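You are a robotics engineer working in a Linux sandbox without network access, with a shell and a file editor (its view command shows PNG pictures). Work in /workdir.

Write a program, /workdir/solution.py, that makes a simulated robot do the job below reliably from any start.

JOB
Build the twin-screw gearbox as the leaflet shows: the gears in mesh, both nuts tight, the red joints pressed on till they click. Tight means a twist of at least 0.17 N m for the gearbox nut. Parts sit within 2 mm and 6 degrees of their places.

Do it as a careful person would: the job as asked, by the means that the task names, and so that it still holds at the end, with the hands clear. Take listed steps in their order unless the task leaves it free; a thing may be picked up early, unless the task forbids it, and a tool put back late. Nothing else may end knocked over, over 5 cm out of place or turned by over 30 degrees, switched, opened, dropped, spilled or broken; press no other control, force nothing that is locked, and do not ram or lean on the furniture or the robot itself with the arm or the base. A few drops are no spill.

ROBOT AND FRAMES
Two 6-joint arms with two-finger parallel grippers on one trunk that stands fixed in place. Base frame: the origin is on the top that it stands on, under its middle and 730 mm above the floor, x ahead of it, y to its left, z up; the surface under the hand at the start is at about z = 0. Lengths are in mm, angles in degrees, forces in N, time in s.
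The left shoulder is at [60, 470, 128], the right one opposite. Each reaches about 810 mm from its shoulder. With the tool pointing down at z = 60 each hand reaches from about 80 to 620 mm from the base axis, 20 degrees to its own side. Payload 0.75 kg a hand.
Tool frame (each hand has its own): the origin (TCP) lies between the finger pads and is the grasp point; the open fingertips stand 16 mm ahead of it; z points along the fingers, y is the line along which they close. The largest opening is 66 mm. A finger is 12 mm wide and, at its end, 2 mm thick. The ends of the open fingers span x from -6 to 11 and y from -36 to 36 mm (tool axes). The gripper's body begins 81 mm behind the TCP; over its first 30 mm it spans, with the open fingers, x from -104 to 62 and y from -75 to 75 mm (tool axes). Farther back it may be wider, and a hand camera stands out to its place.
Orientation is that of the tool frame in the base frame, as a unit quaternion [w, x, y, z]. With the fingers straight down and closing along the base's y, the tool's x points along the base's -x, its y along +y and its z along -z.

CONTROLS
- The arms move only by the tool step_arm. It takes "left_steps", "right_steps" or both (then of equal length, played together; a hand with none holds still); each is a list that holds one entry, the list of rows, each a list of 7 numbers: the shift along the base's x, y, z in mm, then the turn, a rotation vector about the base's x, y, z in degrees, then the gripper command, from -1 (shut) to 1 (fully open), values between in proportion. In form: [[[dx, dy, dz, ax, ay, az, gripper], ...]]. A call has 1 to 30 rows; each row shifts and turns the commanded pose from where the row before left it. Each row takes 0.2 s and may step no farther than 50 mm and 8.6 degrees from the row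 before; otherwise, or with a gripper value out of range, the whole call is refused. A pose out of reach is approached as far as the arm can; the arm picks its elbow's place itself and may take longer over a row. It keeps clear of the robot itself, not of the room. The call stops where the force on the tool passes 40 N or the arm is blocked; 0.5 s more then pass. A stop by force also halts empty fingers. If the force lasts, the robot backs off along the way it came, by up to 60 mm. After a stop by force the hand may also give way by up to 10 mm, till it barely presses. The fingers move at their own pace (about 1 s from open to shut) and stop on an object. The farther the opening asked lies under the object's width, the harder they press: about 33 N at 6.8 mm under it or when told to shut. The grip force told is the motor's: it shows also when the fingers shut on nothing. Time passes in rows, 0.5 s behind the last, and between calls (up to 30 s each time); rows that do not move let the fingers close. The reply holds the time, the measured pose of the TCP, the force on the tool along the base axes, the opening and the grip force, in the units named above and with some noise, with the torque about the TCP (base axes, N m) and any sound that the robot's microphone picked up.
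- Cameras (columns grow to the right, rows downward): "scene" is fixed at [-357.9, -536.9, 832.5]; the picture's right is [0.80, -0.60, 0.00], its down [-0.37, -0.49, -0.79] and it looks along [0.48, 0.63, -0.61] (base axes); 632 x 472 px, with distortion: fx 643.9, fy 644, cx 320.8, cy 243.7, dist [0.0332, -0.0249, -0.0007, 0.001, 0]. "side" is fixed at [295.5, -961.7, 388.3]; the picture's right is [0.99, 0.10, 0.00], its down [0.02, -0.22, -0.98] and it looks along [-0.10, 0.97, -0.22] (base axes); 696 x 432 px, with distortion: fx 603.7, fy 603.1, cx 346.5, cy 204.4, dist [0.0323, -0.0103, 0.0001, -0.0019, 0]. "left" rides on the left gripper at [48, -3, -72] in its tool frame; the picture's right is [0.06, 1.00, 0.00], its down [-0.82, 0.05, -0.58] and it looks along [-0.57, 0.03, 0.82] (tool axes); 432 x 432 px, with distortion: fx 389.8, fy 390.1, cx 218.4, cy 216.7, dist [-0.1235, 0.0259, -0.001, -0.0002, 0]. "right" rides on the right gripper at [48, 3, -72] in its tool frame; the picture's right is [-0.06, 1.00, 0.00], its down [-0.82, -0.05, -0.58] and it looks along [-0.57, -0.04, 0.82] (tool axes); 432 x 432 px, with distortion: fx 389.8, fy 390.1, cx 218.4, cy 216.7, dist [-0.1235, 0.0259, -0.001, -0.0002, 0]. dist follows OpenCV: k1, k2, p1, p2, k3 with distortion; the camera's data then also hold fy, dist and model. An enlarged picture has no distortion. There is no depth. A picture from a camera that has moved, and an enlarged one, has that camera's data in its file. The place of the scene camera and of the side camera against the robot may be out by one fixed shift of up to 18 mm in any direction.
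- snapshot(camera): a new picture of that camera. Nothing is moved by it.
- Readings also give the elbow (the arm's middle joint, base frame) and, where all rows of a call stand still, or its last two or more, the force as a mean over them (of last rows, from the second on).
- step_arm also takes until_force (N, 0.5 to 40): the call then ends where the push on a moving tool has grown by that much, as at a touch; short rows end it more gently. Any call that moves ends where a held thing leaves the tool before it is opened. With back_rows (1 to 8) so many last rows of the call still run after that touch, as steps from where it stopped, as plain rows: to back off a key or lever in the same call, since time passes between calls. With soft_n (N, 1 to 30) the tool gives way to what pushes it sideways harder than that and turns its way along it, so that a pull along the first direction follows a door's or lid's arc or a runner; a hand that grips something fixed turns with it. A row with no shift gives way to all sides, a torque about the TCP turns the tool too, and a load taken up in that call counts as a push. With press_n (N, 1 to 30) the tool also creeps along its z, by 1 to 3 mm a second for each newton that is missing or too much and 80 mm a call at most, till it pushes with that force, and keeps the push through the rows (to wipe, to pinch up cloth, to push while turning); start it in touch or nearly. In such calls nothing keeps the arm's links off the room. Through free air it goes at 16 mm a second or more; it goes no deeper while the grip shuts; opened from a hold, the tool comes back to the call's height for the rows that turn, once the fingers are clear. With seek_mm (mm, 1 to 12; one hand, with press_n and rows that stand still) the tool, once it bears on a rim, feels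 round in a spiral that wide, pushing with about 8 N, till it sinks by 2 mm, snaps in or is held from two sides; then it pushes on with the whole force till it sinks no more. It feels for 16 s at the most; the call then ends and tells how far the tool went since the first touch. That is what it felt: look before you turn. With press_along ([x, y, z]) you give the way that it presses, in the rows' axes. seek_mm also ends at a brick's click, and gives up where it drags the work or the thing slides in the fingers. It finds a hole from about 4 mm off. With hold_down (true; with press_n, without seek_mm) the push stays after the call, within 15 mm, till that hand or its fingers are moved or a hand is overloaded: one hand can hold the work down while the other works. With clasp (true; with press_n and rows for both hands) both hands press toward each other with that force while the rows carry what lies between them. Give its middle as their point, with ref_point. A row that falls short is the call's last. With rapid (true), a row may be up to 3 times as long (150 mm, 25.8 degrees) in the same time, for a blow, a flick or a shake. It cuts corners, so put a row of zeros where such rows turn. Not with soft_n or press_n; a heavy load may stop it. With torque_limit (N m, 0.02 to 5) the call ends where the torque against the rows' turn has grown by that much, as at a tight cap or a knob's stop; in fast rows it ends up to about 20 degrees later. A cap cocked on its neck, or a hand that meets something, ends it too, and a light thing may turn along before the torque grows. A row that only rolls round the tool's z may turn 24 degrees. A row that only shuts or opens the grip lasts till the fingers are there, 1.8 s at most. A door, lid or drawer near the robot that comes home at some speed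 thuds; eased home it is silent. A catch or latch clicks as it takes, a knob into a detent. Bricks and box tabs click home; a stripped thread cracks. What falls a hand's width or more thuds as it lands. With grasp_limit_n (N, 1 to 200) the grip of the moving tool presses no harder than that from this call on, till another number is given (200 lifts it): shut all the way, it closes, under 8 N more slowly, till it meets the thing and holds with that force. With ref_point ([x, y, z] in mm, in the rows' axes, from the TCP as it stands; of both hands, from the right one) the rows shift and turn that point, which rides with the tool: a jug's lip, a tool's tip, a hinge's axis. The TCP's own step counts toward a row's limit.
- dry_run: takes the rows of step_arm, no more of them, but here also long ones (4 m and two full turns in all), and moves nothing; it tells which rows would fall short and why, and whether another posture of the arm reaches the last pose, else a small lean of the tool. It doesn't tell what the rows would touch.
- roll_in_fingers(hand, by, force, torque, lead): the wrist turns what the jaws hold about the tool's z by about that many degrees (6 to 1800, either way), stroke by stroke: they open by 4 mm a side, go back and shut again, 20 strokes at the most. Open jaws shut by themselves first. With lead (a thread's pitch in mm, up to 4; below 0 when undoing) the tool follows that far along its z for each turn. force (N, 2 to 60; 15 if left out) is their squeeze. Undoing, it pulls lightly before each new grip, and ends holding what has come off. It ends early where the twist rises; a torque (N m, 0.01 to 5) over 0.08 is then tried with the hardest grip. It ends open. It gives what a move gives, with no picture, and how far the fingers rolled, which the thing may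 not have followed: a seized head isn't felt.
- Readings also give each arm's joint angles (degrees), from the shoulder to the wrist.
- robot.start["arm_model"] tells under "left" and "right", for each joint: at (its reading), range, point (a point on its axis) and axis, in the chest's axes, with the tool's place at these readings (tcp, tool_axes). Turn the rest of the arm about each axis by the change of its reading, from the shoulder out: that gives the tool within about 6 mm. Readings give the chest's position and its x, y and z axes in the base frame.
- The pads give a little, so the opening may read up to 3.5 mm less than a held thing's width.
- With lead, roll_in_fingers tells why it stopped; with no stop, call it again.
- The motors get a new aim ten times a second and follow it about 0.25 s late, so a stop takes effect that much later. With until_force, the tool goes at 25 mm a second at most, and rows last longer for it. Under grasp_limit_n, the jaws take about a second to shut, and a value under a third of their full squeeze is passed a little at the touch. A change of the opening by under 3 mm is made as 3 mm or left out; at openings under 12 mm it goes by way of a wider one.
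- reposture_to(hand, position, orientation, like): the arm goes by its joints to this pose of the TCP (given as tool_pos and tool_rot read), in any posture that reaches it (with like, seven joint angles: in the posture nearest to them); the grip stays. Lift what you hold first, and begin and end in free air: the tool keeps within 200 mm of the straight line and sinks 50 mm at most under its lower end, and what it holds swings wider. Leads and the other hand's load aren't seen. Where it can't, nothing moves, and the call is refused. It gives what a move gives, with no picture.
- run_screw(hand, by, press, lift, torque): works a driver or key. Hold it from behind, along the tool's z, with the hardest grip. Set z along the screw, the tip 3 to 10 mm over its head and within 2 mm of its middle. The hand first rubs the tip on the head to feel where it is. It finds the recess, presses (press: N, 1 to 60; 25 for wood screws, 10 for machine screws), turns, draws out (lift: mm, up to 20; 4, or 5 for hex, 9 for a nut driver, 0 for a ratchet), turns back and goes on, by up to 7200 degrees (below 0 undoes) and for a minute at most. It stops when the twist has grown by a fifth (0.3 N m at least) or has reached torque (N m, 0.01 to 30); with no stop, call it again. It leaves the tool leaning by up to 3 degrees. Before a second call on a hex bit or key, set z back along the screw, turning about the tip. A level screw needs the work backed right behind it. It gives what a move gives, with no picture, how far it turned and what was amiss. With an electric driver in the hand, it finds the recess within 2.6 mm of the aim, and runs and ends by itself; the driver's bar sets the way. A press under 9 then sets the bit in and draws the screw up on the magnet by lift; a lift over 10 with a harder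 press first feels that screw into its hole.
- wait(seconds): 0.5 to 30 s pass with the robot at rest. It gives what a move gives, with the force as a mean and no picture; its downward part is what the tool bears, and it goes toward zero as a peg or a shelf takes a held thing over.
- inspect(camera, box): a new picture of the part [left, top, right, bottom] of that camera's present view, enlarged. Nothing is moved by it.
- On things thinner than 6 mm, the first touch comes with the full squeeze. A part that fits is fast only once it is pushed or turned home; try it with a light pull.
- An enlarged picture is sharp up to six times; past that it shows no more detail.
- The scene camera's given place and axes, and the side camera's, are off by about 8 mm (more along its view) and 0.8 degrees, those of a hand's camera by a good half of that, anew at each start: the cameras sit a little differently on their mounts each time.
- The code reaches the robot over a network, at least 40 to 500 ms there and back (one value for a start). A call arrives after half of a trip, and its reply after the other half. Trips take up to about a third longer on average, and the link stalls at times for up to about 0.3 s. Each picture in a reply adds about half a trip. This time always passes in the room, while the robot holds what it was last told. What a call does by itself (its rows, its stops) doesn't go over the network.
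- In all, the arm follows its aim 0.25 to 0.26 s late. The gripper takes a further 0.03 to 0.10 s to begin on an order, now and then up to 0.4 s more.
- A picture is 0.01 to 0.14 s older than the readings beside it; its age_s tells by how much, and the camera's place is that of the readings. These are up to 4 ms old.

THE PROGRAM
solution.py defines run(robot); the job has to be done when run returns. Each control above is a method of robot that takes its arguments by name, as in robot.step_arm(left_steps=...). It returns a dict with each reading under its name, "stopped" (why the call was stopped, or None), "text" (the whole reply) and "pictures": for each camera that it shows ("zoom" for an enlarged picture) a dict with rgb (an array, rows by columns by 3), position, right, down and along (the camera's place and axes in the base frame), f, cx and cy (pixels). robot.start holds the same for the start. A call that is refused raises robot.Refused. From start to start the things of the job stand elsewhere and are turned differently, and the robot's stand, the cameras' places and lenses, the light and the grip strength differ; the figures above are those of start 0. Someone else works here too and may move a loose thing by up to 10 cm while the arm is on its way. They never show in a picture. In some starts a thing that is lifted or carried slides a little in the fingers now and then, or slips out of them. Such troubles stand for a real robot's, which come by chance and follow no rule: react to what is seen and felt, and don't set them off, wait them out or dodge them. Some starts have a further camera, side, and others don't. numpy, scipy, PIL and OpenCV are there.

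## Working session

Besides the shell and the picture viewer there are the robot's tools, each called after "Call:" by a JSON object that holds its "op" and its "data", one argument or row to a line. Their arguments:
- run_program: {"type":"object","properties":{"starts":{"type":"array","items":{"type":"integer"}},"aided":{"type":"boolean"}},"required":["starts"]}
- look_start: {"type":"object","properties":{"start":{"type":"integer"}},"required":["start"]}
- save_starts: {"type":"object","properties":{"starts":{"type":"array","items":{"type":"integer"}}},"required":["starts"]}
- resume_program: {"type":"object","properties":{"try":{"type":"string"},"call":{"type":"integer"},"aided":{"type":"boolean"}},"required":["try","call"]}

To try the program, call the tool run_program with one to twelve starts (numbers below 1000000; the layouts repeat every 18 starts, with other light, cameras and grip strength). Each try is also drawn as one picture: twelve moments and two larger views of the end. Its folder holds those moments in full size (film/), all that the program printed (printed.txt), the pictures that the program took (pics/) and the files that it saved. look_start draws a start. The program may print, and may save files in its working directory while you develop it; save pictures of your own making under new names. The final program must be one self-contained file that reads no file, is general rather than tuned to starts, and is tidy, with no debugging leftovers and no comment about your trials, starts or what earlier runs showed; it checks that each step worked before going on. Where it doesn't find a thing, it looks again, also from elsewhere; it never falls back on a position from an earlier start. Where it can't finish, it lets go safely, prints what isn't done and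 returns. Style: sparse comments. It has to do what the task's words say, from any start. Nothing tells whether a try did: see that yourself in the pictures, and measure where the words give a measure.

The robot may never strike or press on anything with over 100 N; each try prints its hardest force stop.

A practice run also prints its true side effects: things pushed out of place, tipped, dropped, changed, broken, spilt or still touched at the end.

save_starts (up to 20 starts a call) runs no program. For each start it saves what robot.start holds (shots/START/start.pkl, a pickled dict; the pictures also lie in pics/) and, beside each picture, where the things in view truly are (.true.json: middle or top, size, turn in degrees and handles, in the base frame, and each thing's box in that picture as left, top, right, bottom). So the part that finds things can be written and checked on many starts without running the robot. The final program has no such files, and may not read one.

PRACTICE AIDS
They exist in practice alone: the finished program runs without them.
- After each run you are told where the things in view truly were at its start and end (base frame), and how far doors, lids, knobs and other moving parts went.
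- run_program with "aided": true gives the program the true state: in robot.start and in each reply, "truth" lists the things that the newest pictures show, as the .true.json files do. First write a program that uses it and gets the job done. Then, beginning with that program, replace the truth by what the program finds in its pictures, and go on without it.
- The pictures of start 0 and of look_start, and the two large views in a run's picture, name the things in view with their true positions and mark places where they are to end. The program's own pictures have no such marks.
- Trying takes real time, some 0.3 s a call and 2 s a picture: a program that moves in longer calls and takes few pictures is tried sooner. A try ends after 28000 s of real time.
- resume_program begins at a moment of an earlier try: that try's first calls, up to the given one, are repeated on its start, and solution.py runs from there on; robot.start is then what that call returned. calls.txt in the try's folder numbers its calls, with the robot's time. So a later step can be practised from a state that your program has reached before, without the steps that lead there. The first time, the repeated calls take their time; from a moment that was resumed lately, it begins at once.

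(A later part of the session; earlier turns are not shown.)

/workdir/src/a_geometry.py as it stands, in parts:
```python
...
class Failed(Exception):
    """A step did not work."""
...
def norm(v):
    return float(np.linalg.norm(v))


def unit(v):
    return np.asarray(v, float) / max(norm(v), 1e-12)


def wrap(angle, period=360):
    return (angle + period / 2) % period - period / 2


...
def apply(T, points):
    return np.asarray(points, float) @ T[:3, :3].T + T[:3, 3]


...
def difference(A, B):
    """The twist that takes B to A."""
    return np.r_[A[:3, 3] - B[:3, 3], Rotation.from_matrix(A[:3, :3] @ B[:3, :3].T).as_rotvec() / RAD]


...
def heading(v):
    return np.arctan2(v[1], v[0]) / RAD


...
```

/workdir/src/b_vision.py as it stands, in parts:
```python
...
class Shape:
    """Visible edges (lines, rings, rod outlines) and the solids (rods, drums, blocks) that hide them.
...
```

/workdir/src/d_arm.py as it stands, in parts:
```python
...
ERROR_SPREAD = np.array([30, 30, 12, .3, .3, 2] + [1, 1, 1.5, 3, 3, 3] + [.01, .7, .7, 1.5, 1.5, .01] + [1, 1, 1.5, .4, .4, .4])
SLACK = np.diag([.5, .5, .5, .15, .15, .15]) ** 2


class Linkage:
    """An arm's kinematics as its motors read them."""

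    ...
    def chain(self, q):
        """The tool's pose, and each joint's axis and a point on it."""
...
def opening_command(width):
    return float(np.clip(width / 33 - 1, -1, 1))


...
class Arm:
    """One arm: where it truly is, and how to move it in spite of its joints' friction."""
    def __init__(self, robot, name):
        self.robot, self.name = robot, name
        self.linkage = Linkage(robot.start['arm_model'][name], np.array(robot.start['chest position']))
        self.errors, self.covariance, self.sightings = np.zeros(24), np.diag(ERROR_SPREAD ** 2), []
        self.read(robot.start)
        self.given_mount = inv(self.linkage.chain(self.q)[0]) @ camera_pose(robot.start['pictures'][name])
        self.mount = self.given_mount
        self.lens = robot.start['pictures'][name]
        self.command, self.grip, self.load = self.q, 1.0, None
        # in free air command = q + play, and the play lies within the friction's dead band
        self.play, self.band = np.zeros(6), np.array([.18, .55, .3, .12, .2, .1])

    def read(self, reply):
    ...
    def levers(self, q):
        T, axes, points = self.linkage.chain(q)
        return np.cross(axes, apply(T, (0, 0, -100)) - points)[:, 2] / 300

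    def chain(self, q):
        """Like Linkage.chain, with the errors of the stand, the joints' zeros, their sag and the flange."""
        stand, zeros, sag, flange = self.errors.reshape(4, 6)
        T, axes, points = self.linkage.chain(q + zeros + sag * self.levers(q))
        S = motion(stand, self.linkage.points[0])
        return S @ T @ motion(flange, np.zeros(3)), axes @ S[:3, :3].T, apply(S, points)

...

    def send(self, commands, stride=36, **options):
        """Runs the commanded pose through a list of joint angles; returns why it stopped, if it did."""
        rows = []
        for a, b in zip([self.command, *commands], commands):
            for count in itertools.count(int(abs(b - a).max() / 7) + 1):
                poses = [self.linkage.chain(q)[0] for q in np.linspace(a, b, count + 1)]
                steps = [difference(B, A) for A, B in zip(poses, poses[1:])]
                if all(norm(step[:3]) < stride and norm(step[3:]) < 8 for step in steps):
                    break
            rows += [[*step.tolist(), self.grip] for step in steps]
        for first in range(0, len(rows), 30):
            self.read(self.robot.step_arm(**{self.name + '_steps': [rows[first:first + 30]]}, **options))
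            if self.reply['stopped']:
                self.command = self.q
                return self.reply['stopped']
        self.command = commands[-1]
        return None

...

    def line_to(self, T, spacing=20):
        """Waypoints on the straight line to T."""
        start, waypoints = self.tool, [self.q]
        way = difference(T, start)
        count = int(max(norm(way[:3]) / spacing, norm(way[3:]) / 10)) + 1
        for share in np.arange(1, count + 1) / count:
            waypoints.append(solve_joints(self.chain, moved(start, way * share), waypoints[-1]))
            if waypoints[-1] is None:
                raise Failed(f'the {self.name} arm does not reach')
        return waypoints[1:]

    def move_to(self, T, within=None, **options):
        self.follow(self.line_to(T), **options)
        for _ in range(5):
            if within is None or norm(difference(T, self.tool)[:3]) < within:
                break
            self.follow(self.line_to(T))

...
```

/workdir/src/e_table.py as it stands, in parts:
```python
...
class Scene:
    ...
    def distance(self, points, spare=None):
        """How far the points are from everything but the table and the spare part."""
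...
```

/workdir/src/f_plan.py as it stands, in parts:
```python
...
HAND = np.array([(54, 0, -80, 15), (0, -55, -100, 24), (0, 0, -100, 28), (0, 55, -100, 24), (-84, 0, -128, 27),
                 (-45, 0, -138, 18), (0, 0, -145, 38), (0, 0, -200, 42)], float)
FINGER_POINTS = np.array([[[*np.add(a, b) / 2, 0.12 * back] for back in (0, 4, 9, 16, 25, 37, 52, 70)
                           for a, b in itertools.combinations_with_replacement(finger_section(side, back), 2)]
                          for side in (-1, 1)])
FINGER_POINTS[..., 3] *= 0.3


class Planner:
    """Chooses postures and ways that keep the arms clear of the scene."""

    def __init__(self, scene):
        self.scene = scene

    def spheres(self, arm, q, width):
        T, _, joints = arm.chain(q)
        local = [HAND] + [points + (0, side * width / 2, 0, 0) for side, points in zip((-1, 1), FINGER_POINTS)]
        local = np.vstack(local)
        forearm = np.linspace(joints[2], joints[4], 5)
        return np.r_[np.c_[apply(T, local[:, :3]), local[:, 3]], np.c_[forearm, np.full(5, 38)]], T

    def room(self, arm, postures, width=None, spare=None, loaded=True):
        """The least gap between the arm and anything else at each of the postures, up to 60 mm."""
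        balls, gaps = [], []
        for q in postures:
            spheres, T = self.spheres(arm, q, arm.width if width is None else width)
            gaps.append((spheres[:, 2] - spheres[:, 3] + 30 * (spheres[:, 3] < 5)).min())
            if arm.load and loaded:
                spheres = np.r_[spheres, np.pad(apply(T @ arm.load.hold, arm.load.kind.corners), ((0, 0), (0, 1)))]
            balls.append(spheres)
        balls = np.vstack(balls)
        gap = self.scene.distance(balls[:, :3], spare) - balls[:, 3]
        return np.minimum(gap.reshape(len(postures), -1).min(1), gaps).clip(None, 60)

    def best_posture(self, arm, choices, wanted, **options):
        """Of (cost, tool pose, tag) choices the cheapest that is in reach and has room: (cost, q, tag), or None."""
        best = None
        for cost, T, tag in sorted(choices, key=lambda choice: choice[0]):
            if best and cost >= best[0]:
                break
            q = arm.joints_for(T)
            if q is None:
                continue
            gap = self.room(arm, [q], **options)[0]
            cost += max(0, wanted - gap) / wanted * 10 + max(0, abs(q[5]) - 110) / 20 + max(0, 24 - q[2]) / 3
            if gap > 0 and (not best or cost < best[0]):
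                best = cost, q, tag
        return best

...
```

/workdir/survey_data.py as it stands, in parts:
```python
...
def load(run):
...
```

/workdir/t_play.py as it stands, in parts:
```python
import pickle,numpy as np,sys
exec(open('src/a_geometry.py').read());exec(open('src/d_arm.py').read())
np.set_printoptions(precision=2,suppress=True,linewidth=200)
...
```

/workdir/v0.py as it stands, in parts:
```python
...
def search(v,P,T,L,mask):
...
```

```bash
cd /workdir && cat > t_body.py <<'EOF'
from logs import *
import re
d=pickle.load(open('runs/014_start0/log.pkl','rb'))['dry']
class R: pass
r=R();r.start=pickle.load(open('shots/0/start.pkl','rb'));a=Arm(r,'left')
D=[]
from collections import Counter
C=Counter()
for mast,Ts,qs,t in d:
    m=re.search(r'\(row (\d+): ([^;]*); short by ([\d.]+) mm',t)
    C[(mast,m.group(2) if m else 'ok', bool(m and int(m.group(1))==1))]+=1
    if not m: D.append((mast,Ts,qs,None));continue
    k=int(m.group(1))
    if k>1 and 'body' in m.group(2): D.append((mast,Ts,qs,k-1))
for k in C: print(k,C[k])
pickle.dump(D,open('body.pkl','wb'))
for mast,Ts,qs,k in sorted([x for x in D if not x[0]],key=lambda x:(x[1][0][2,3],round(x[1][0][2,2],2))):
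    T=Ts[k if k else -1];v=(T[:3,3]-(60,470,0))*(1,1,0)
    print('z %.0f'%T[2,3],'r %.0f'%norm(v),'dir %.0f'%heading(v),'toolz',T[:3,2]@unit(v).round(2),'yaw %.0f'%wrap(heading(T[:3,0])-heading(v)),k, qs[k if k else -1])
EOF
python3 t_body.py
```

```text
(0, 'ok', False) 27
(1, "the arm would meet the robot's body", False) 108
(0, "the arm would meet the robot's body", False) 91
(1, 'joint 6 at its end (1 is at the shoulder)', True) 21
(0, 'joint 6 at its end (1 is at the shoulder)', True) 12
(1, 'joint 6 at its end (1 is at the shoulder)', False) 1
z 25 r 155 dir -84 toolz 7.896265181204166e-17 yaw -130 15 [ 84.48 -23.88 156.14   0.04  47.76  50.2 ]
z 25 r 169 dir -46 toolz -3.7563718645360674e-18 yaw -88 13 [ 45.69 -20.64 153.76   0.06  46.88  91.54]
z 25 r 169 dir -90 toolz 7.267949662768217e-17 yaw 126 13 [ 90.39 -20.61 153.74  -0.04  46.89 -53.81]
z 25 r 134 dir -105 toolz 1.1768236325871006e-16 yaw -163 18 [105.09 -29.23 159.58   0.02  49.7   16.9 ]
z 25 r 162 dir -70 toolz 4.867640969352136e-17 yaw 113 14 [ 70.15 -22.22 154.95  -0.05  47.28 -66.55]
z 25 r 169 dir -98 toolz -6.408111962680515e-17 yaw -58 13 [ 98.3  -20.63 153.75   0.05  46.85 121.72]
z 25 r 169 dir -53 toolz 7.556817608707098e-17 yaw 128 13 [ 53.01 -20.63 153.75  -0.04  46.9  -52.04]
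z 25 r 162 dir -67 toolz -6.818977638057382e-17 yaw -56 14 [ 66.95 -22.24 154.97   0.05  47.25 123.7 ]
z 25 r 148 dir -18 toolz 1.0896694105588705e-16 yaw -153 16 [ 17.57 -25.61 157.32   0.03  48.33  26.7 ]
z 25 r 176 dir -51 toolz -6.600426869882186e-17 yaw 58 12 [  51.29  -19.09  152.54   -0.04   46.53 -122.32]
z 25 r 176 dir 18 toolz 6.848142684395853e-17 yaw 124 12 [-18.   -19.09 152.53  -0.04  46.57 -55.93]
z 25 r 162 dir -17 toolz 8.531277801591896e-17 yaw -134 14 [ 17.44 -22.24 154.96   0.04  47.3   45.46]
z 25 r 134 dir -79 toolz 1.2124507567213466e-16 yaw -173 18 [ 78.98 -29.25 159.58   0.01  49.7    7.25]
z 25 r 169 dir -4 toolz -4.7174572607832405e-17 yaw 67 13 [   4.4   -20.65  153.77   -0.05   46.86 -112.77]
z 25 r 176 dir -52 toolz 4.702944662217979e-17 yaw -113 12 [ 52.18 -19.09 152.54   0.05  46.57  67.14]
z 25 r 169 dir 10 toolz 1.9615770127791315e-17 yaw -99 13 [ -9.85 -20.65 153.77   0.06  46.88  80.62]
z 25 r 169 dir -70 toolz 8.173469136206077e-17 yaw -132 13 [ 69.52 -20.62 153.75   0.04  46.9   48.15]
z 25 r 169 dir -94 toolz 2.441344673422066e-17 yaw 101 13 [ 94.37 -20.62 153.74  -0.05  46.88 -78.76]
z 25 r 169 dir -109 toolz 8.2413506982048e-18 yaw -94 13 [109.45 -20.62 153.74   0.06  46.87  86.14]
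z 25 r 169 dir -17 toolz 0.003462653519077216 yaw -89 13 [  0.35 -17.63 153.16  18.86  50.36  60.7 ]
z 25 r 176 dir -101 toolz 0.11941049295656213 yaw -62 12 [ 84.48 -21.5  156.22  21.37  44.37  85.74]
z 25 r 127 dir -13 toolz -0.24201628959149393 yaw -160 19 [  7.12 -17.55 153.09   4.27  59.12  11.55]
z 25 r 134 dir -9 toolz -0.23854991755371666 yaw -157 18 [  2.7  -16.25 151.98   5.01  58.79  13.54]
z 25 r 183 dir -45 toolz 0.15134865758230204 yaw -54 11 [ 29.81 -21.55 156.26  21.34  41.97  94.72]
z 25 r 155 dir -39 toolz -0.19950786519526773 yaw -141 15 [ 29.92 -13.24 149.24   8.82  57.42  24.16]
z 25 r 134 dir -71 toolz -0.3789833883659971 yaw 139 18 [ 87.78  -5.16 146.5  -12.43  67.12 -15.64]
z 25 r 134 dir -74 toolz -0.40948330446011666 yaw 145 18 [ 88.53  -4.58 145.82 -10.79  67.61 -13.59]
z 25 r 141 dir -20 toolz -0.4084320085061257 yaw 145 17 [ 34.44  -3.48 144.49 -10.99  67.78 -13.91]
z 25 r 148 dir -116 toolz -0.29798911851262044 yaw -127 16 [ 94.91  -4.71 145.97  17.08  65.76  21.49]
z 25 r 127 dir -36 toolz -0.4552793822415917 yaw 155 19 [ 46.86  -4.84 146.13  -7.44  68.19  -9.36]
z 25 r 113 dir -6 toolz -0.4968242993496614 yaw -177 21 [  4.48  -6.34 147.86   0.93  68.51   1.11]
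z 40 r 127 dir -48 toolz 1.185227519057712e-16 yaw 166 19 [ 47.58 -34.44 158.82  -0.01  55.65 -14.49]
z 40 r 162 dir -79 toolz -7.290939584282721e-17 yaw -53 14 [ 79.13 -25.26 153.35   0.04  51.89 126.64]
z 40 r 134 dir -4 toolz 1.218250537407533e-16 yaw 172 18 [  4.37 -32.47 157.78  -0.    54.73  -7.68]
z 40 r 169 dir -49 toolz -6.494130334164191e-17 yaw -58 13 [ 48.51 -23.62 152.19   0.05  51.4  121.83]
z 40 r 134 dir -89 toolz 1.1368378718243987e-16 yaw -158 18 [ 89.04 -32.45 157.77   0.02  54.72  21.97]
z 40 r 169 dir 16 toolz -7.56520185478099e-17 yaw -52 13 [-16.15 -23.62 152.2    0.04  51.4  128.18]
z 40 r 169 dir -62 toolz -1.39768963380708e-17 yaw -83 13 [ 61.54 -23.61 152.18   0.05  51.42  96.61]
z 40 r 169 dir -50 toolz -1.9483435935505684e-17 yaw -81 13 [ 49.76 -23.61 152.19   0.05  51.42  99.37]
z 40 r 155 dir -98 toolz 1.0255788193910807e-16 yaw 147 15 [ 97.91 -26.93 154.47  -0.02  52.5  -33.29]
z 40 r 162 dir -76 toolz -6.833964636477511e-17 yaw -56 14 [ 76.29 -25.26 153.35   0.05  51.89 124.06]
z 40 r 169 dir -22 toolz -1.7290902685259846e-17 yaw -82 13 [ 22.12 -23.62 152.19   0.05  51.42  97.89]
z 40 r 169 dir -122 toolz -3.085911961537992e-17 yaw -75 13 [121.99 -23.59 152.17   0.05  51.41 104.53]
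z 40 r 162 dir -87 toolz -7.32259568437366e-19 yaw -90 14 [ 87.44 -25.25 153.34   0.05  51.91  89.98]
z 40 r 169 dir -4 toolz 7.313952078027304e-17 yaw -127 13 [  3.86 -23.61 152.18   0.04  51.45  53.21]
z 40 r 169 dir -16 toolz 3.5803878033222044e-17 yaw 107 13 [ 16.4  -23.61 152.18  -0.05  51.43 -72.89]
z 40 r 162 dir -46 toolz 8.949342375439134e-17 yaw 137 14 [ 46.11 -25.25 153.34  -0.03  51.94 -43.02]
z 40 r 169 dir 3 toolz 2.650532726029946e-17 yaw 102 13 [ -3.03 -23.61 152.18  -0.05  51.43 -77.71]
z 40 r 162 dir -117 toolz 0.2331328802805411 yaw -154 14 None
z 40 r 176 dir -102 toolz 0.11704180273016698 yaw -63 12 [ 85.3  -24.53 154.52  19.78  49.06  87.06]
z 40 r 176 dir -65 toolz 0.09994032936448195 yaw -67 12 [ 48.35 -23.68 153.92  19.72  49.92  82.94]
z 40 r 120 dir -42 toolz -0.49862184791453923 yaw -176 20 [ 39.92  -8.16 145.48   1.06  72.71   1.38]
z 40 r 120 dir -124 toolz -0.49034535706592175 yaw 169 20 [129.57  -8.3  145.63  -3.2   72.6   -4.39]
z 40 r 141 dir -27 toolz -0.3958919333019447 yaw 142 17 [ 42.11  -6.66 143.82 -11.49  71.36 -15.75]
z 40 r 176 dir -1 toolz 0.13809365503510282 yaw 106 12 [ -31.62  -16.47  153.53   34.52   57.57 -129.44]
z 40 r 155 dir -15 toolz -0.2963051156357761 yaw 126 15 [ 35.7   -6.6  143.76 -16.99  69.53 -23.43]
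z 40 r 190 dir -37 toolz 0.28361411490248956 yaw -124 10 [ 68.8  -20.7  156.96 -40.58  50.07 115.71]
z 80 r 155 dir 8 toolz 4.534217094507171e-18 yaw 92 15 [ -7.58 -33.21 149.3   -0.04  63.91 -88.01]
z 80 r 141 dir -73 toolz -4.465788549963459e-17 yaw -69 17 [ 72.95 -36.82 151.27   0.04  65.54 111.01]
z 80 r 141 dir -8 toolz 9.509561193214782e-17 yaw 141 17 [  8.47 -36.82 151.27  -0.02  65.58 -39.34]
z 80 r 134 dir -84 toolz 7.431651708571227e-17 yaw -127 18 [ 84.46 -38.68 152.2    0.04  66.5   52.95]
z 80 r 155 dir -13 toolz 4.194255530608426e-18 yaw -92 15 [ 13.31 -33.21 149.3    0.05  63.91  87.92]
z 80 r 141 dir 6 toolz -7.318412833886117e-17 yaw -53 17 [ -5.91 -36.84 151.28   0.04  65.54 126.7 ]
z 80 r 148 dir -5 toolz -3.667121440963817e-17 yaw -73 16 [  4.51 -35.01 150.31   0.05  64.69 107.23]
z 80 r 155 dir -95 toolz -1.943831268990523e-17 yaw -81 15 [ 95.26 -33.19 149.29   0.05  63.89  99.14]
z 80 r 113 dir -53 toolz 1.2066336492999173e-16 yaw 170 21 None
z 80 r 134 dir -39 toolz 1.034679868292009e-16 yaw 148 18 [ 38.56 -38.69 152.21  -0.02  66.52 -31.97]
z 80 r 127 dir -43 toolz 1.1504223158630477e-16 yaw 160 19 [ 43.06 -40.63 153.12  -0.01  67.54 -19.64]
z 80 r 134 dir -2 toolz -0.23525833307863245 yaw -155 18 [ -4.68 -25.78 146.04   4.72  74.14  15.85]
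z 80 r 155 dir 8 toolz -0.018676085728144474 yaw 86 15 [ -25.63  -29.37  148.44   14.99   67.43 -118.92]
z 80 r 120 dir -125 toolz -0.2578501219822062 yaw 173 20 [127.43 -28.27 147.74  -1.38  75.52  -4.68]
z 80 r 148 dir -10 toolz 0.07766076104732128 yaw -73 16 [-10.88 -35.81 152.19  16.55  65.43  79.54]
z 80 r 127 dir -124 toolz -0.2373641011085793 yaw 157 19 [131.06 -27.27 147.07  -4.41  74.68 -14.95]
z 80 r 155 dir 20 toolz -0.04355880909890615 yaw -80 15 [ -2.57 -28.32 147.76 -14.35  68.11 123.21]
z 80 r 148 dir -113 toolz -0.16223480959850514 yaw 129 16 [125.41 -25.19 145.62  -9.84  71.66 -34.67]
z 80 r 134 dir 15 toolz 0.22838763063057352 yaw 151 18 None
z 80 r 134 dir -108 toolz -0.4540489039137436 yaw -156 18 [ 97.27 -13.22 140.28   7.03  82.29  11.2 ]
z 80 r 155 dir -9 toolz 0.14679595059645223 yaw -73 15 [-28.07 -28.61 152.44  29.94  70.24  55.87]
z 80 r 148 dir -110 toolz -0.32621521671637094 yaw 130 16 [129.95 -13.75 140.78 -14.68  79.93 -23.89]
z 80 r 141 dir -17 toolz -0.3669075092285852 yaw -137 17 [ -0.48 -14.03 141.04  12.52  80.8   20.18]
z 80 r 127 dir 8 toolz -0.4855739964000247 yaw 166 19 [ -2.14 -13.92 140.94  -3.95  82.8   -6.37]
z 80 r 120 dir -69 toolz -0.4948821993682692 yaw -173 20 [ 65.64 -15.03 141.97   1.93  83.05   3.03]
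z 80 r 155 dir -67 toolz 0.05449097819322091 yaw 96 15 [  32.51  -24.54  149.68   27.51   72.22 -130.91]
z 150 r 64 dir -49 toolz 1.0040667216716306e-16 yaw -145 None None
z 150 r 64 dir -35 toolz -3.4343843296460347e-17 yaw 73 None None
z 150 r 64 dir -29 toolz 1.192024825379511e-16 yaw -167 None None
z 150 r 64 dir -110 toolz 1.0518923535553709e-16 yaw 149 None None
z 150 r 64 dir -87 toolz 4.6541944627660175e-17 yaw -112 None None
z 150 r 64 dir -70 toolz 6.375397918675436e-17 yaw 121 None None
z 150 r 64 dir -84 toolz 4.6553813664132974e-17 yaw -112 None None
z 150 r 64 dir -87 toolz 1.2080029260916793e-16 yaw -170 None None
z 150 r 64 dir -7 toolz 5.5209744138744716e-18 yaw 93 None None
z 150 r 64 dir -28 toolz -0.04242013054395806 yaw -99 28 None
z 150 r 64 dir -105 toolz -0.25151033437291487 yaw 167 None None
z 150 r 64 dir -14 toolz -0.07865419545000597 yaw -108 28 None
z 150 r 71 dir -32 toolz -0.049955265122282815 yaw -101 27 None
z 150 r 78 dir 3 toolz -0.000948633008614698 yaw 90 26 None
z 150 r 85 dir -52 toolz -0.06092302488866542 yaw 97 25 [ 97.46 -41.24 144.72 -18.04 100.64 -37.04]
z 150 r 78 dir -44 toolz -0.1458173100826583 yaw 107 26 [ 85.51 -40.02 144.13 -15.39 101.77 -30.99]
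z 150 r 85 dir -82 toolz 0.11668001882160918 yaw 104 25 None
z 150 r 78 dir -87 toolz -0.15165786343692345 yaw 107 26 [128.43 -39.89 144.06 -15.3  101.75 -30.79]
z 250 r 64 dir -88 toolz 1.1936176558296045e-16 yaw 167 None None
z 250 r 64 dir -30 toolz 9.812182078096528e-17 yaw 143 None None
z 250 r 64 dir -123 toolz 1.1150388386651158e-16 yaw -156 None None
z 250 r 64 dir -130 toolz 1.051844230476644e-16 yaw 149 None None
z 250 r 64 dir -95 toolz 1.4084563574253614e-17 yaw 97 None None
z 250 r 64 dir -123 toolz 1.228327060517288e-16 yaw -177 None None
z 250 r 64 dir 18 toolz 5.5262252302169066e-17 yaw 117 None None
z 250 r 64 dir -31 toolz -0.220234876770275 yaw 149 None None
z 250 r 64 dir -21 toolz 0.15781098070515173 yaw 52 None None
z 250 r 64 dir -97 toolz 0.10000084330491228 yaw -113 None None
z 250 r 64 dir 16 toolz -0.15173163349567848 yaw -126 None None
z 250 r 64 dir -108 toolz -0.19480819097725102 yaw 113 None None
z 250 r 64 dir -49 toolz 0.12314367668620409 yaw -104 None None
z 250 r 64 dir -100 toolz -0.2706379340609162 yaw 123 None None
z 250 r 64 dir -16 toolz -0.02443361675252606 yaw 93 None None
z 250 r 64 dir 17 toolz -0.0077023762672892414 yaw 91 None None
z 250 r 64 dir -6 toolz 0.2790485010555344 yaw 124 None None
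```

```bash
cd /workdir && cat > t_body2.py <<'EOF'
from logs import *
from scipy.optimize import least_squares
D=pickle.load(open('body.pkl','rb'))
class R: pass
r=R();r.start=pickle.load(open('shots/0/start.pkl','rb'));a=Arm(r,'left');P=Planner(None)
def seg(p,a,b):
    t=np.clip((p-a)@(b-a)/((b-a)@(b-a)),0,1);return np.linalg.norm(p-a-t[:,None]*(b-a),axis=1)
def drum(p,c,R,H):
    g=np.c_[np.hypot(*(p[:,:2]-c).T)-R,p[:,2]-H];return np.hypot(*g.clip(0).T)+g.max(1).clip(None,0)
for mast in (0,1):
    S=[]
    for m,Ts,qs,k in D:
        if m==mast and k and qs[k] is not None and qs[k-1] is not None:
            q=(qs[k]+qs[k-1])/2;s,T=P.spheres(a,q,66);S.append((s[1:],a.chain(q)[2],q,T))
    def parts(x,s,J):
        if mast: return np.array([drum(s[:,:3],(0,0),x[0],x[1]),seg(s[:,:3],np.array([x[2],0,60]),np.array([x[3],0,545]))-x[4]])-s[:,3]
        return np.array([drum(s[:,:3],(60,470),x[0],x[1]),seg(s[:,:3],J[1],J[2])-x[2]+1000*(s[:,3]==38)])-s[:,3]
    res=lambda x:np.array([parts(x,s,J).min() for s,J,_,_ in S])
    best=min((least_squares(res,np.array([60,70,0,-143,35] if mast else [90,120,40])+np.random.normal(size=5 if mast else 3)*12) for _ in range(10)),key=lambda o:o.cost)
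    e=res(best.x);print(mast,len(S),best.x,'rms',e.std(),np.percentile(e,[0,5,50,95,100]))
    for i in np.argsort(-abs(e))[:10]:
        s,J,q,T=S[i];p=parts(best.x,s,J);print('  ',e[i].round(1),np.unravel_index(p.argmin(),p.shape),T[:3,3],q)
import json
rs=[]
for s in range(18):
    t=json.load(open(glob.glob(f'shots/{s}/pics/*scene.true.json')[0]))
    if s==0: print(str(t)[:500])
EOF
python3 t_body2.py; cat show_truth.py
```

```text
0 83 [107.8   91.56  47.8 ] rms 4.16931092424347 [-13.15  -5.65  -0.06   5.7    9.37]
   -13.1 (np.int64(0), np.int64(161)) [ 75.26 312.24  25.03] [ 84.48 -23.05 155.54   0.04  47.53  50.2 ]
   -12.7 (np.int64(0), np.int64(81)) [116.31 314.38  25.03] [ 70.15 -21.42 154.35  -0.05  47.09 -66.56]
   -10.1 (np.int64(0), np.int64(121)) [ 73.3  333.15  80.03] [ 84.46 -37.74 151.73   0.04  66.03  52.95]
   -9.7 (np.int64(0), np.int64(166)) [124.83 317.73  25.03] [ 66.95 -21.44 154.37   0.05  47.05 123.7 ]
   9.4 (np.int64(0), np.int64(161)) [182.36 369.25  25.02] [ 30.08 -12.57 148.6    8.86  57.38  24.29]
   8.9 (np.int64(0), np.int64(71)) [213.06 428.83  40.01] [ 35.4   -6.04 143.12 -17.12  69.54 -23.66]
   6.8 (np.int64(0), np.int64(131)) [195.77 448.26  25.02] [  2.82 -15.54 151.35   5.05  58.71  13.62]
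   6.3 (np.int64(0), np.int64(41)) [  7.53 327.89  80.01] [129.66 -13.11 140.17 -14.82  79.84 -24.11]
   -5.8 (np.int64(0), np.int64(86)) [231.99 456.81  25.03] [   4.4   -19.87  153.16   -0.05   46.7  -112.77]
   5.7 (np.int64(0), np.int64(131)) [197.4  464.96  80.03] [ -4.55 -25.   145.48   4.76  73.91  15.94]
1 107 [  51.39   61.3    11.88 -132.72   19.67] rms 4.9437926125410785 [-9.12 -6.46 -1.17  6.87 29.56]
   29.6 (np.int64(0), np.int64(77)) [112.86  34.45  25.  ] [ 89.8   25.9   94.98 -16.85  62.06 105.33]
   15.0 (np.int64(1), np.int64(6)) [ 47.13  42.39 150.01] [ 96.6   21.64  76.4  -10.46  92.68 135.82]
   -9.1 (np.int64(1), np.int64(0)) [-76.58  84.91 150.02] [102.78   7.14  97.41  14.84  70.42 107.16]
   8.5 (np.int64(1), np.int64(3)) [-51.83 101.38 150.02] [107.24  -2.45 109.37  -0.79  58.13   2.91]
   -8.4 (np.int64(1), np.int64(3)) [-100.61   61.53  250.02] [118.08  13.4   69.53 -14.64  93.72  76.41]
   -8.1 (np.int64(1), np.int64(3)) [-53.55  23.67 250.01] [108.73   1.24  89.45 -11.72  61.52  23.97]
   7.8 (np.int64(1), np.int64(6)) [ 16.25 -12.86 250.  ] [101.12  24.08  53.34 -14.65  98.54  73.02]
   7.8 (np.int64(0), np.int64(67)) [76.9 13.1 25. ] [87.89 27.76 90.28  0.05 61.96 86.42]
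   7.1 (np.int64(1), np.int64(3)) [-72.26  61.31 150.01] [117.99   2.93 106.86 -28.05  52.86  62.35]
   -7.0 (np.int64(1), np.int64(41)) [ -2.77  26.38 250.01] [ 98.06  18.92  60.08   0.04 101.01  71.8 ]
{'time_s': 0.0, 'things': [{'name': 'bronze bush', 'centre': [151.0, 178.0, 8.0], 'size': [17.0, 17.0, 15.0], 'yaw': -98.0, 'tilt': 0, 'foot_top_z': [0.0, 15.0], 'box': [317, 306, 326, 317]}, {'name': 'bronze bush', 'centre': [178.0, 369.0, 8.0], 'size': [17.0, 17.0, 15.0], 'yaw': -99.0, 'tilt': 0, 'foot_top_z': [0.0, 15.0], 'box': [273, 250, 281, 259]}, {'name': 'bronze bush', 'centre': [403.0, -59.0, 8.0], 'size': [17.0, 17.0, 15.0], 'yaw': 109.0, 'tilt': 0, 'foot_top_z': [0.0, 15.0], 'box': [
import json,glob,pickle,sys
for s in range(18):
    st=pickle.load(open(f'shots/{s}/start.pkl','rb'))
    th={}
    for f in glob.glob(f'shots/{s}/pics/*.true.json'):
        for t in json.load(open(f))['things']:
            th[(t['name'],tuple(t['centre']))]=t
    print('START',s,list(st['pictures']),st['left_tool_pos'],st['right_tool_pos'],st['chest position'], st['pictures']['scene']['position'], st['pictures']['scene']['rgb'].shape, st['pictures']['left']['rgb'].shape,st['pictures']['left']['f'])
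    print('   '+'; '.join(f"{k[0]} {[int(c) for c in k[1]]} y{int(t['yaw'])} t{t['tilt']}" for k,t in sorted(th.items())))
```

```bash
cd /workdir && cat > t_dist.py <<'EOF'
import json,glob,pickle,numpy as np
for s in range(18):
    th={}
    for f in glob.glob(f'shots/{s}/pics/*.true.json'):
        for t in json.load(open(f))['things']:
            th[(t['name'],tuple(t['centre']))]=t
    out=[]
    for (n,c),t in sorted(th.items()):
        if 'pump' in n or 'plug' in n: continue
        c=np.array(c);L=np.hypot(*(c[:2]-(60,470)));R=np.hypot(*(c[:2]-(60,-470)));M=np.hypot(*c[:2])
        tag=''
        if L<190: tag+=' nearL%.0f'%L
        if M<130: tag+=' mast%.0f'%M
        if L>560: tag+=' farL%.0f/R%.0f'%(L,R)
        if tag: out.append(f"{n.split()[-1] if 'gear' not in n or 'nut' in n else n}{[int(x) for x in c[:2]]}{tag}")
    print(s,len(th),'; '.join(out))
EOF
python3 t_dist.py
```

```text
0 16 bush[178, 369] nearL155; bush[403, -59] farL630/R535; joint[151, -124] farL601/R358; large gear[7, 318] nearL161
1 16 bush[249, -139] farL638/R381; bush[265, -80] farL587/R441; joint[433, -41] farL633/R568; nut[380, -33] farL596/R542; small gear[193, 456] nearL134
2 16 bush[130, 310] nearL175; bush[173, -132] farL613/R356; bush[294, -100] farL616/R438; nut[327, -27] farL564/R517
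3 16 bush[336, -175] farL702/R404; bush[379, -142] farL690/R458; joint[96, -2] mast96; joint[234, -66] farL564/R440; nut[177, -188] farL668/R305; nut[177, -79] farL561/R408; large gear[202, 412] nearL153
4 16 bush[425, -39] farL626/R565; bush[466, -79] farL683/R564; joint[118, -4] mast118; nut[320, -119] farL644/R437; sleeve[425, 16] farL583/R608
5 16 bush[321, -184] farL704/R387; bush[421, 4] farL589/R596; joint[199, -82] farL569/R412; nut[222, -130] farL621/R377; nut[434, -59] farL648/R556; large gear[114, 346] nearL135
6 16 bar[459, 48] farL581/R654; bush[312, -87] farL611/R458; bush[346, -122] farL657/R450; joint[479, -130] farL732/R540; nut[271, -159] farL663/R376
7 16 bar[465, 54] farL581/R662; bush[450, -72] farL668/R557; joint[486, -134] farL739/R543
8 16 bush[90, -83] mast122; bush[339, -73] farL610/R485; joint[197, -117] farL603/R379; joint[372, -19] farL580/R548; nut[95, -9] mast95; large gear[174, 326] nearL184; sleeve[237, 433] nearL181
9 16 bar[472, 76] farL570/R684; bush[389, -106] farL663/R491; joint[255, -163] farL662/R364; nut[424, -205] farL767/R450; small gear[150, 333] nearL164
10 16 bush[242, -77] farL576/R433; bush[420, -54] farL636/R550; joint[415, -150] farL714/R478
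11 16 bush[231, -72] farL568/R433; bush[450, -93] farL685/R542; nut[424, -183] farL748/R464
12 16 bush[480, 9] farL624/R637; joint[445, -77] farL669/R550; nut[452, -141] farL726/R512; large gear[352, -103] farL643/R469
13 16 bush[410, -96] farL665/R512; bush[504, 113] farL570/R733; joint[509, 58] farL609/R693; nut[449, -159] farL740/R498
14 16 bar[477, -24] farL646/R611; bush[92, -75] mast119; bush[311, -174] farL691/R388
15 16 bush[422, 16] farL581/R606; joint[110, 40] mast117; nut[473, -43] farL659/R594; large gear[174, 384] nearL143; sleeve[120, 304] nearL177
16 16 mast[372, -607] farL1121/R341; bush[220, 391] nearL178; large gear[164, 586] nearL156; small gear[207, 495] nearL149
17 16 bush[528, -56] farL704/R625; joint[324, -116] farL643/R442; joint[337, -66] farL603/R490; nut[459, -209] farL788/R477; sleeve[487, -52] farL674/R598
```

```bash
cd /workdir && python3 t_sag.py; cat t_moves.py; python3 t_moves.py 011_start10 50 110 | cut -c1-220
```

```text
010_start0 left 42 p0 [0.42 0.37 3.12] r0 [ 0.12 -0.77  0.15] start tilt [ 0.11 -0.69  0.  ] 
  sag [0.33 0.57 1.19 0.51 0.72] band [0.11 0.61 0.37 0.21 0.23 0.18] 
  rms [5.41 3.83 2.68 4.04 2.12 6.5 ]
010_start6 left 67 p0 [13.39 12.04  5.92] r0 [-0.31 -0.27 -2.42] start tilt [ 0.69 -0.57 -0.23] 
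  sag [-1.53  2.37  5.9  -8.18  0.74] band [-1.26 -0.8   0.7  -0.22  0.05  0.32] 
  rms [ 6.96  8.5   9.52  3.17  4.17 40.36]
010_start10 left 53 p0 [0.14 0.99 5.42] r0 [ 0.84 -0.6  -0.04] start tilt [ 0.46 -0.57  0.  ] 
  sag [0.54 0.45 0.84 0.55 0.44] band [0.16 0.74 0.54 0.24 0.25 0.25] 
  rms [11.34  6.   14.   15.9   9.4  43.19]
011_start10 left 49 p0 [ 0.39 -0.2   4.57] r0 [ 0.75 -0.73 -0.01] start tilt [ 0.46 -0.57  0.  ] 
  sag [ 0.33  0.61  1.52 -1.88  0.76] band [0.12 0.64 0.47 0.12 0.21 0.17] 
  rms [0.1  0.29 0.2  0.18 0.17 0.14]
from logs import *
L=Log(sys.argv[1]);last=None
for m in L.moves:
    if int(sys.argv[2])<=m['call']<=int(sys.argv[3]):
        print(m['call'],m['who'].replace('follow<','')[:16].ljust(16),len(m['commands']),'crept',(m['q0']-last).round(1) if last is not None else '','asked',(m['commands'][-1]-m['c0']).round(1),'short',(m['commands'][-1]-m['q']).round(1),m['stopped'] or '')
    last=m['q']
50 travel<go        2 crept [ 0.2 -0.1  0.  -0.1  0.   0.2] asked [ 12.5  40.4  -5.5 -25.  -43.1 -93.7] short [ 0.4 -0.2 -0.6 -0.3 -0.4  0.2] 
53 travel<go        1 crept [-0.1  0.1 -0.1  0.1 -0.  -0.2] asked [  2.6  13.   -5.5  -0.4  -8.9 -42.4] short [ 0.6  0.5 -0.4 -1.  -0.4  0.8] 
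55 move_to<pick     2 crept [-0.1  0.2 -0.3  0.   0.3 -0.1] asked [ 0.5  1.8  1.9 -0.9 -3.5  1.2] short [ 0.2  0.7  0.5 -0.3 -0.1  0.3] 
56 move_to<pick     1 crept [0. 0. 0. 0. 0. 0.] asked [ 0.   0.1  0.2 -0.2  0.5  0.3] short [ 0.1  0.5  0.3  0.2  0.2 -0. ] 
58 move_to<pick     3 crept [ 0.   0.1 -0.  -0.   0.2  0. ] asked [ 0.  -3.  -2.2 -0.   3.7  0. ] short [ 0.2 -1.3 -0.2 -0.3 -0.1  0. ] 
61 travel<go        5 crept [-0.1  0.1 -0.1  0.   0.1 -0.1] asked [ 16.8  15.2 -38.    0.9  21.8 166.7] short [-0.  -4.9  8.   0.6 -7.1 -0. ] 
64 move_to<insert   2 crept [ 0.   0.   0.  -0.1 -0.   0.1] asked [-0.6 -6.3  9.8  0.5 -9.1 -0.5] short [ 0.  -0.1  0.6  0.1 -0.4  0.1] 
66 move_to<insert   2 crept [ 0.1 -0.2  0.3 -0.2 -0.3  0.1] asked [ 0.5  1.4 -1.1 -0.1  1.1  0.5] short [ 0.1  1.  -1.   0.1  0.6  0.3] 
67 move_to<insert   2 crept [0. 0. 0. 0. 0. 0.] asked [-0.4  0.5 -0.9 -0.   0.6  0.2] short [-0.1  0.9 -0.3  0.1  0.1 -0.1] 
68 move_to<insert   1 crept [0. 0. 0. 0. 0. 0.] asked [ 0.4  0.3 -0.5 -0.   0.5 -0.5] short [ 0.   0.7 -0.7  0.1  0.6 -0.4] 
69 move_to<insert   1 crept [0. 0. 0. 0. 0. 0.] asked [-0.4  0.1 -0.2 -0.   0.3 -0.3] short [-0.2  0.5 -0.5  0.1  0.4  0.1] 
70 move_to<insert   1 crept [0. 0. 0. 0. 0. 0.] asked [-0.  -0.   0.  -0.   0.   0.5] short [-0.1  0.5 -0.3  0.3 -0.   0.1] 
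71 move_to<insert   1 crept [0. 0. 0. 0. 0. 0.] asked [-0.  -1.2  1.   0.1 -0.7 -0. ] short [-0.1 -0.5  0.4  0.1  0.  -0. ] 
72 insert<experimen 10 crept [0. 0. 0. 0. 0. 0.] asked [ 0.1  1.6  2.7 -0.  -2.9 -0.2] short [-0.1  0.6  0.6  0.  -0.5  0.1] 
73 insert<experimen 2 crept [0. 0. 0. 0. 0. 0.] asked [ 0.   0.1  0.5  0.  -0.7 -0. ] short [-0.   0.5  0.9 -0.1 -0.8  0.1] 
75 move_to<let_go   3 crept [-0.  -0.1  0.3 -0.1 -0.7  0. ] asked [-0.  -1.7 -4.3 -0.1  4.1  0.1] short [-0.  -1.2  0.   0.1 -0.2  0.2] 
77 travel<go        2 crept [ 0.  -0.1  0.2 -0.1 -0.1  0. ] asked [ 35.7 -44.8  63.7  -0.1 -18.4 -10. ] short [ 0.9  0.8  1.2 -0.8 -1.3  1.1] 
80 travel<go        2 crept [ 0.1 -0.2  0.2 -0.1 -0.1  0.1] asked [ -8.7   9.3   9.2  -0.6 -16.3  -8.1] short [-0.   0.9 -0.1 -0.   0.1 -0.1] 
82 move_to<pick     2 crept [ 0.1 -0.   0.  -0.1  0.   0.1] asked [ 0.1  3.2  1.   0.3 -4.1 -0.1] short [-0.2  0.6  0.3  0.  -0.3 -0.3] 
83 move_to<pick     1 crept [0. 0. 0. 0. 0. 0.] asked [-0.1  0.1 -0.9 -0.3 -0.1 -0.2] short [-0.2  0.3 -0.4 -0.2 -0.2  0.1] 
85 move_to<pick     3 crept [-0.1 -0.  -0.   0.  -0.1 -0.1] asked [-0.1 -4.1 -1.7 -0.   4.9 -0. ] short [-0.1 -0.5 -0.4 -0.1  0.1  0.1] 
87 travel<go        4 crept [ 0.1 -0.   0.1 -0.1 -0.1  0.2] asked [ -31.1   24.2  -47.4    0.1   24.3 -120.5] short [ 0.  -1.2  1.4 -1.  -1.6 -0.3] 
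90 move_to<insert   2 crept [-0.1  0.1 -0.2  0.1  0.3 -0.1] asked [ 0.4 -2.1  3.9 -1.4 -4.2 -0.1] short [ 0.1 -1.2  0.9 -0.  -0.8 -0.1] 
92 move_to<insert   1 crept [-0.1 -0.   0.1  0.  -0.1 -0.1] asked [-0.  -0.6  0.7  0.4 -0.9  0.3] short [ 0.1 -0.8  0.6  0.1 -0.3  0.2] 
93 move_to<insert   1 crept [0. 0. 0. 0. 0. 0.] asked [-0.3 -0.2  0.2  0.  -0.1  0. ] short [-0.2 -0.2  0.   0.1  0.   0.1] 
94 move_to<insert   1 crept [0. 0. 0. 0. 0. 0.] asked [-0.   1.4 -1.3 -0.   0.8 -0.3] short [-0.1  0.8 -0.2 -0.1 -0.1 -0.1] 
95 insert<experimen 6 crept [0. 0. 0. 0. 0. 0.] asked [ 0.1  0.7  1.8 -0.2 -1.9  0.1] short [-0.1  0.9 -0.  -0.   0.2 -0.1] 
96 insert<experimen 2 crept [0. 0. 0. 0. 0. 0.] asked [ 0.   0.2 -0.3  0.  -0.7 -0. ] short [-0.1  0.9 -0.5  0.  -0.1 -0.1] 
98 move_to<let_go   3 crept [ 0.   0.1 -0.1 -0.1 -0.4  0.1] asked [ 0.  -2.4 -2.4 -0.1  3.3  0.1] short [-0.  -0.7 -0.9  0.1  0.8 -0. ] 
100 travel<go        5 crept [-0.1  0.1 -0.4  0.   0.3 -0.1] asked [-10.6 -23.   32.2  -0.5  -6.9 -10.5] short [-0.2  1.3  1.2 -0.1 -1.2 -0. ] 
103 travel<go        2 crept [-0.2  0.1  0.1  0.1 -0.1 -0.3] asked [  8.4  15.9 -12.7  -4.2   1.2   6.4] short [-0.   0.4 -0.8 -0.2  0.6 -0. ] 
105 move_to<pick     3 crept [-0.1  0.2 -0.2  0.1  0.2 -0.2] asked [-0.1  2.7  3.2 -0.3 -5.5  0.5] short [ 0.5  0.7  0.5 -0.  -0.4 -0. ] 
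106 move_to<pick     1 crept [0. 0. 0. 0. 0. 0.] asked [ 0.4  0.1  0.1  0.4 -0.2 -0.4] short [ 0.5  0.5  0.3 -0.1  0.   0. ] 
107 move_to<pick     1 crept [0. 0. 0. 0. 0. 0.] asked [ 0.4 -1.1 -0.9 -0.5  0.5  0.4] short [ 0.3 -0.5 -0.6  0.3  0.4 -0.4] 
108 move_to<pick     1 crept [0. 0. 0. 0. 0. 0.] asked [ 0.1  0.  -0.2  0.5  0.2 -0.6] short [ 0.2 -0.6 -0.5  0.4  0.1 -0.4] 
109 move_to<pick     1 crept [0. 0. 0. 0. 0. 0.] asked [ 0.1 -0.  -0.2  0.3 -0.1 -0.4] short [ 0.4 -0.5 -0.5 -0.1  0.   0.1] 
110 move_to<pick     1 crept [0. 0. 0. 0. 0. 0.] asked [ 0.3  0.  -0.2 -0.2 -0.5  0.4] short [ 0.4 -0.4 -0.5 -0.2 -0.4  0.3] 
```

```bash
cd /workdir && python3 - <<'EOF'
import re
s=open('src/d_arm.py').read()
s=s.replace("""SLACK = np.diag([.5, .5, .5, .15, .15, .15]) ** 2
""","""SLACK = np.diag([.5, .5, .5, .15, .15, .15]) ** 2
# in free air a joint's command = its reading + its sag + a play that lies within the friction's dead band
SAG, ELBOW_SAG = np.array([0, .42, .55, 1, .5, 0]), 0.6
DEAD_BAND = np.array([.13, .62, .42, .18, .22, .18])
""")
s=s.replace("""        self.command, self.grip, self.load = self.q, 1.0, None
        # in free air command = q + play, and the play lies within the friction's dead band
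        self.play, self.band = np.zeros(6), np.array([.18, .55, .3, .12, .2, .1])
""","""        self.command, self.grip, self.load = self.bearing(self.q), 1.0, None
""")
i=s.index("    def send(self, commands")
j=s.index("    def line_to(")
s=s[:i]+'''    def bearing(self, q):
        """The command that would hold the joints at q if they had no friction."""
        _, axes, points = self.linkage.chain(q)
        return q + SAG * self.levers(q) + np.eye(6)[1] * ELBOW_SAG * np.cross(axes[1], points[2] - points[1])[2] / 300

    def step(self, rows, **options):
        self.read(self.robot.step_arm(**{self.name + '_steps': [[[*map(float, row), self.grip] for row in rows]]}, **options))
        if self.reply['stopped'] or 'press_n' in options:
            self.command = self.q
        elif 'out of reach' in self.reply['text']:
            self.command = self.bearing(self.q)
            return 'out of reach'
        return self.reply['stopped']

    def send(self, commands, stride=36, **options):
        """Runs the commanded pose through a list of joint angles; returns why it stopped, if it did."""
        rows = []
        for a, b in zip([self.command, *commands], commands):
            for count in itertools.count(int(abs(b - a).max() / 7) + 1):
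                poses = [self.linkage.chain(q)[0] for q in np.linspace(a, b, count + 1)]
                steps = [difference(B, A) for A, B in zip(poses, poses[1:])]
                if all(norm(step[:3]) < stride and norm(step[3:]) < 8 for step in steps):
                    break
            rows += steps
        rows += [np.zeros(6)] * 3
        self.command = commands[-1]
        for first in range(0, len(rows), 30):
            stopped = self.step(rows[first:first + 30], **options)
            if stopped:
                return stopped
        return None

    def commands_for(self, waypoints):
        """Commands that lead the joints through the waypoints, taking up the play at each reversal."""
        commands, at = [], self.q
        play = (self.command - self.bearing(at)).clip(-DEAD_BAND, DEAD_BAND)
        for q in waypoints:
            taken_up = np.where(abs(q - waypoints[-1] * 0 - at) > 0.04, np.sign(q - at) * DEAD_BAND, play)
            if abs(taken_up - play).max() > 0.3 and abs(q - at).max() > 0.8:
                commands.append(self.bearing(at) + taken_up)
            commands.append(self.bearing(q) + taken_up)
            play, at = taken_up, q
        return commands, play

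    def follow(self, waypoints):
        """Moves through free air."""
        commands, play = self.commands_for(waypoints)
        stopped = self.send(commands)
        if stopped:
            raise Failed(f'the {self.name} arm was stopped: {stopped}')
        self.command = self.bearing(self.q) + play

    def push_to(self, T):
        """Moves slowly on a straight line where something may be in the way."""
        return self.send(self.commands_for(self.line_to(T, 3))[0])

    def relax(self):
        self.send([self.bearing(self.q)])

'''.replace(" - waypoints[-1] * 0","")+s[j:]
i=s.index("    def move_to(")
s=s[:i]+'''    def move_to(self, T):
        self.follow(self.line_to(T))

    def set_opening(self, width):
        self.grip = opening_command(width)
        self.step([np.zeros(6)])


'''
open('src/d_arm.py','w').write(s)

s=open('src/f_plan.py').read()
s=s.replace('''FINGER_POINTS[..., 3] *= 0.3

''','''FINGER_POINTS[..., 3] *= 0.3
STAND = Shape(drums=[(60, 470, -50, 92, 106), (60, -470, -50, 92, 106), (0, 0, -50, 62, 54)])
MAST = np.array([(12, 0, 60), (-133, 0, 545)], float)


def to_segment(points, a, b):
    share = ((points - a) @ (b - a) / ((b - a) @ (b - a))).clip(0, 1)
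    return np.linalg.norm(points - a - np.outer(share, b - a), axis=1)

''')
i=s.index("    def spheres(");j=s.index("    def best_posture(")
s=s[:i]+'''    def room(self, arm, postures, width=None, spare=None, loaded=True):
        """The least gap between the arm and anything else at each of the postures, up to 60 mm."""
        width = arm.width if width is None else width
        hand = np.vstack([HAND] + [points + (0, side * width / 2, 0, 0) for side, points in zip((-1, 1), FINGER_POINTS)])
        load = apply(arm.load.hold, arm.load.kind.corners) if arm.load and loaded else np.zeros((0, 3))
        radii = np.r_[hand[:, 3], np.zeros(len(load)), np.full(5, 38)]
        balls, gaps = [], []
        for q in postures:
            T, _, joints = arm.chain(q)
            balls.append(np.r_[apply(T, np.r_[hand[:, :3], load]), np.linspace(joints[2], joints[4], 5)])
            T, _, joints = arm.linkage.chain(q)
            read = apply(T, hand[1:, :3])
            own = np.min([STAND.distance(read), to_segment(read, *MAST) - 22, to_segment(read, *joints[1:3]) - 46], 0)
            gaps.append(min((own - hand[1:, 3]).min(), (balls[-1][:len(HAND), 2] - HAND[:, 3]).min()))
        balls = np.vstack(balls)
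        gap = np.minimum(self.scene.distance(balls, spare), to_segment(balls, *MAST) - 18)
        return np.minimum((gap.reshape(len(postures), -1) - radii).min(1), gaps).clip(None, 60)

'''+s[j:]
s=s.replace('''        self.scene = scene

''','''        self.scene = scene
        self.random, self.whim = np.random.default_rng(0), 0    # whim varies the choices after a failure

''')
s=s.replace('''        best = None
        for cost, T, tag in sorted(choices, key''','''        best = None
        choices = [(cost + self.whim * self.random.random(), T, tag) for cost, T, tag in choices]
        for cost, T, tag in sorted(choices, key''')
open('src/f_plan.py','w').write(s)
EOF
grep -n "Stopped\|stopped\|sound\|heard\|click" runs/011_start10/printed.txt | cut -c1-700 | head; head -c 1500 runs/011_start10/calls.txt
```

```text
39:[149]  seek [  1.28  -0.64 -15.27  -0.88  -1.11  -0.7 ] [-1.7  2.8 -2.4] stopped in row 2 (left hand): it sank and bears again, or is held from two sides; the commanded pose is now the measured one clock: 220.9
68:[181]  seek [  0.07   0.81 -18.33  -1.09  -0.78  -0.  ] [ 4.2 -5.1  4.5] stopped in row 2 (left hand): it sank and bears again, or is held from two sides; the commanded pose is now the measured one clock: 264.9
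1 3.9 s step_arm
2 6.5 s step_arm
3 6.5 s inspect
4 7.0 s inspect
5 11.7 s step_arm
6 11.8 s inspect
7 14.2 s step_arm
8 14.3 s inspect
9 17.3 s step_arm
10 17.4 s inspect
11 20.9 s step_arm
12 21.0 s inspect
13 23.9 s step_arm
14 24.0 s inspect
15 26.5 s step_arm
16 26.6 s inspect
17 28.9 s step_arm
18 29.1 s inspect
19 34.7 s step_arm
20 39.7 s step_arm
21 39.8 s inspect
22 40.1 s inspect
23 45.6 s step_arm
24 45.7 s inspect
25 48.8 s step_arm
26 48.9 s inspect
27 51.0 s step_arm
28 51.1 s inspect
29 54.0 s step_arm
30 54.1 s inspect
31 56.2 s step_arm
32 56.3 s inspect
33 59.4 s step_arm
34 59.5 s inspect
35 63.6 s step_arm
36 63.7 s inspect
37 66.5 s step_arm
38 66.6 s inspect
39 70.8 s step_arm
40 70.9 s inspect
41 76.1 s step_arm
42 79.3 s step_arm
43 79.4 s inspect
44 82.6 s step_arm
45 82.7 s inspect
46 85.9 s step_arm
47 86.0 s inspect
48 88.4 s step_arm
49 88.5 s inspect
50 93.7 s step_arm
51 93.8 s inspect
52 94.1 s inspect
53 97.3 s step_arm
54 97.4 s inspect
55 98.6 s step_arm
56 99.4 s step_arm
57 100.4 s step_arm
58 101.6 s step_arm
59 101.7 s inspect
60 108.6 s step_arm
61 109.6 s step_arm
62 109.7 s inspect
63 109.9 s inspect
64 111.4 s step_arm
65 111.5 s inspect
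66 112.7 s step_arm
67 113.8 s step_arm
68 114.5 s step_arm
69 115.3 s step_arm
70 116.1 s step_arm
71 116.9 s step_arm
72 119.5 s step_arm
73 120.5 s step_arm
74 121.5 s step_arm
75 122.7 s step_arm
76 122.8 s inspect
77 126.1 s step_arm
78 126.2 s inspect
79 126.5 s inspect
80 129.0 s step_arm
81 
```

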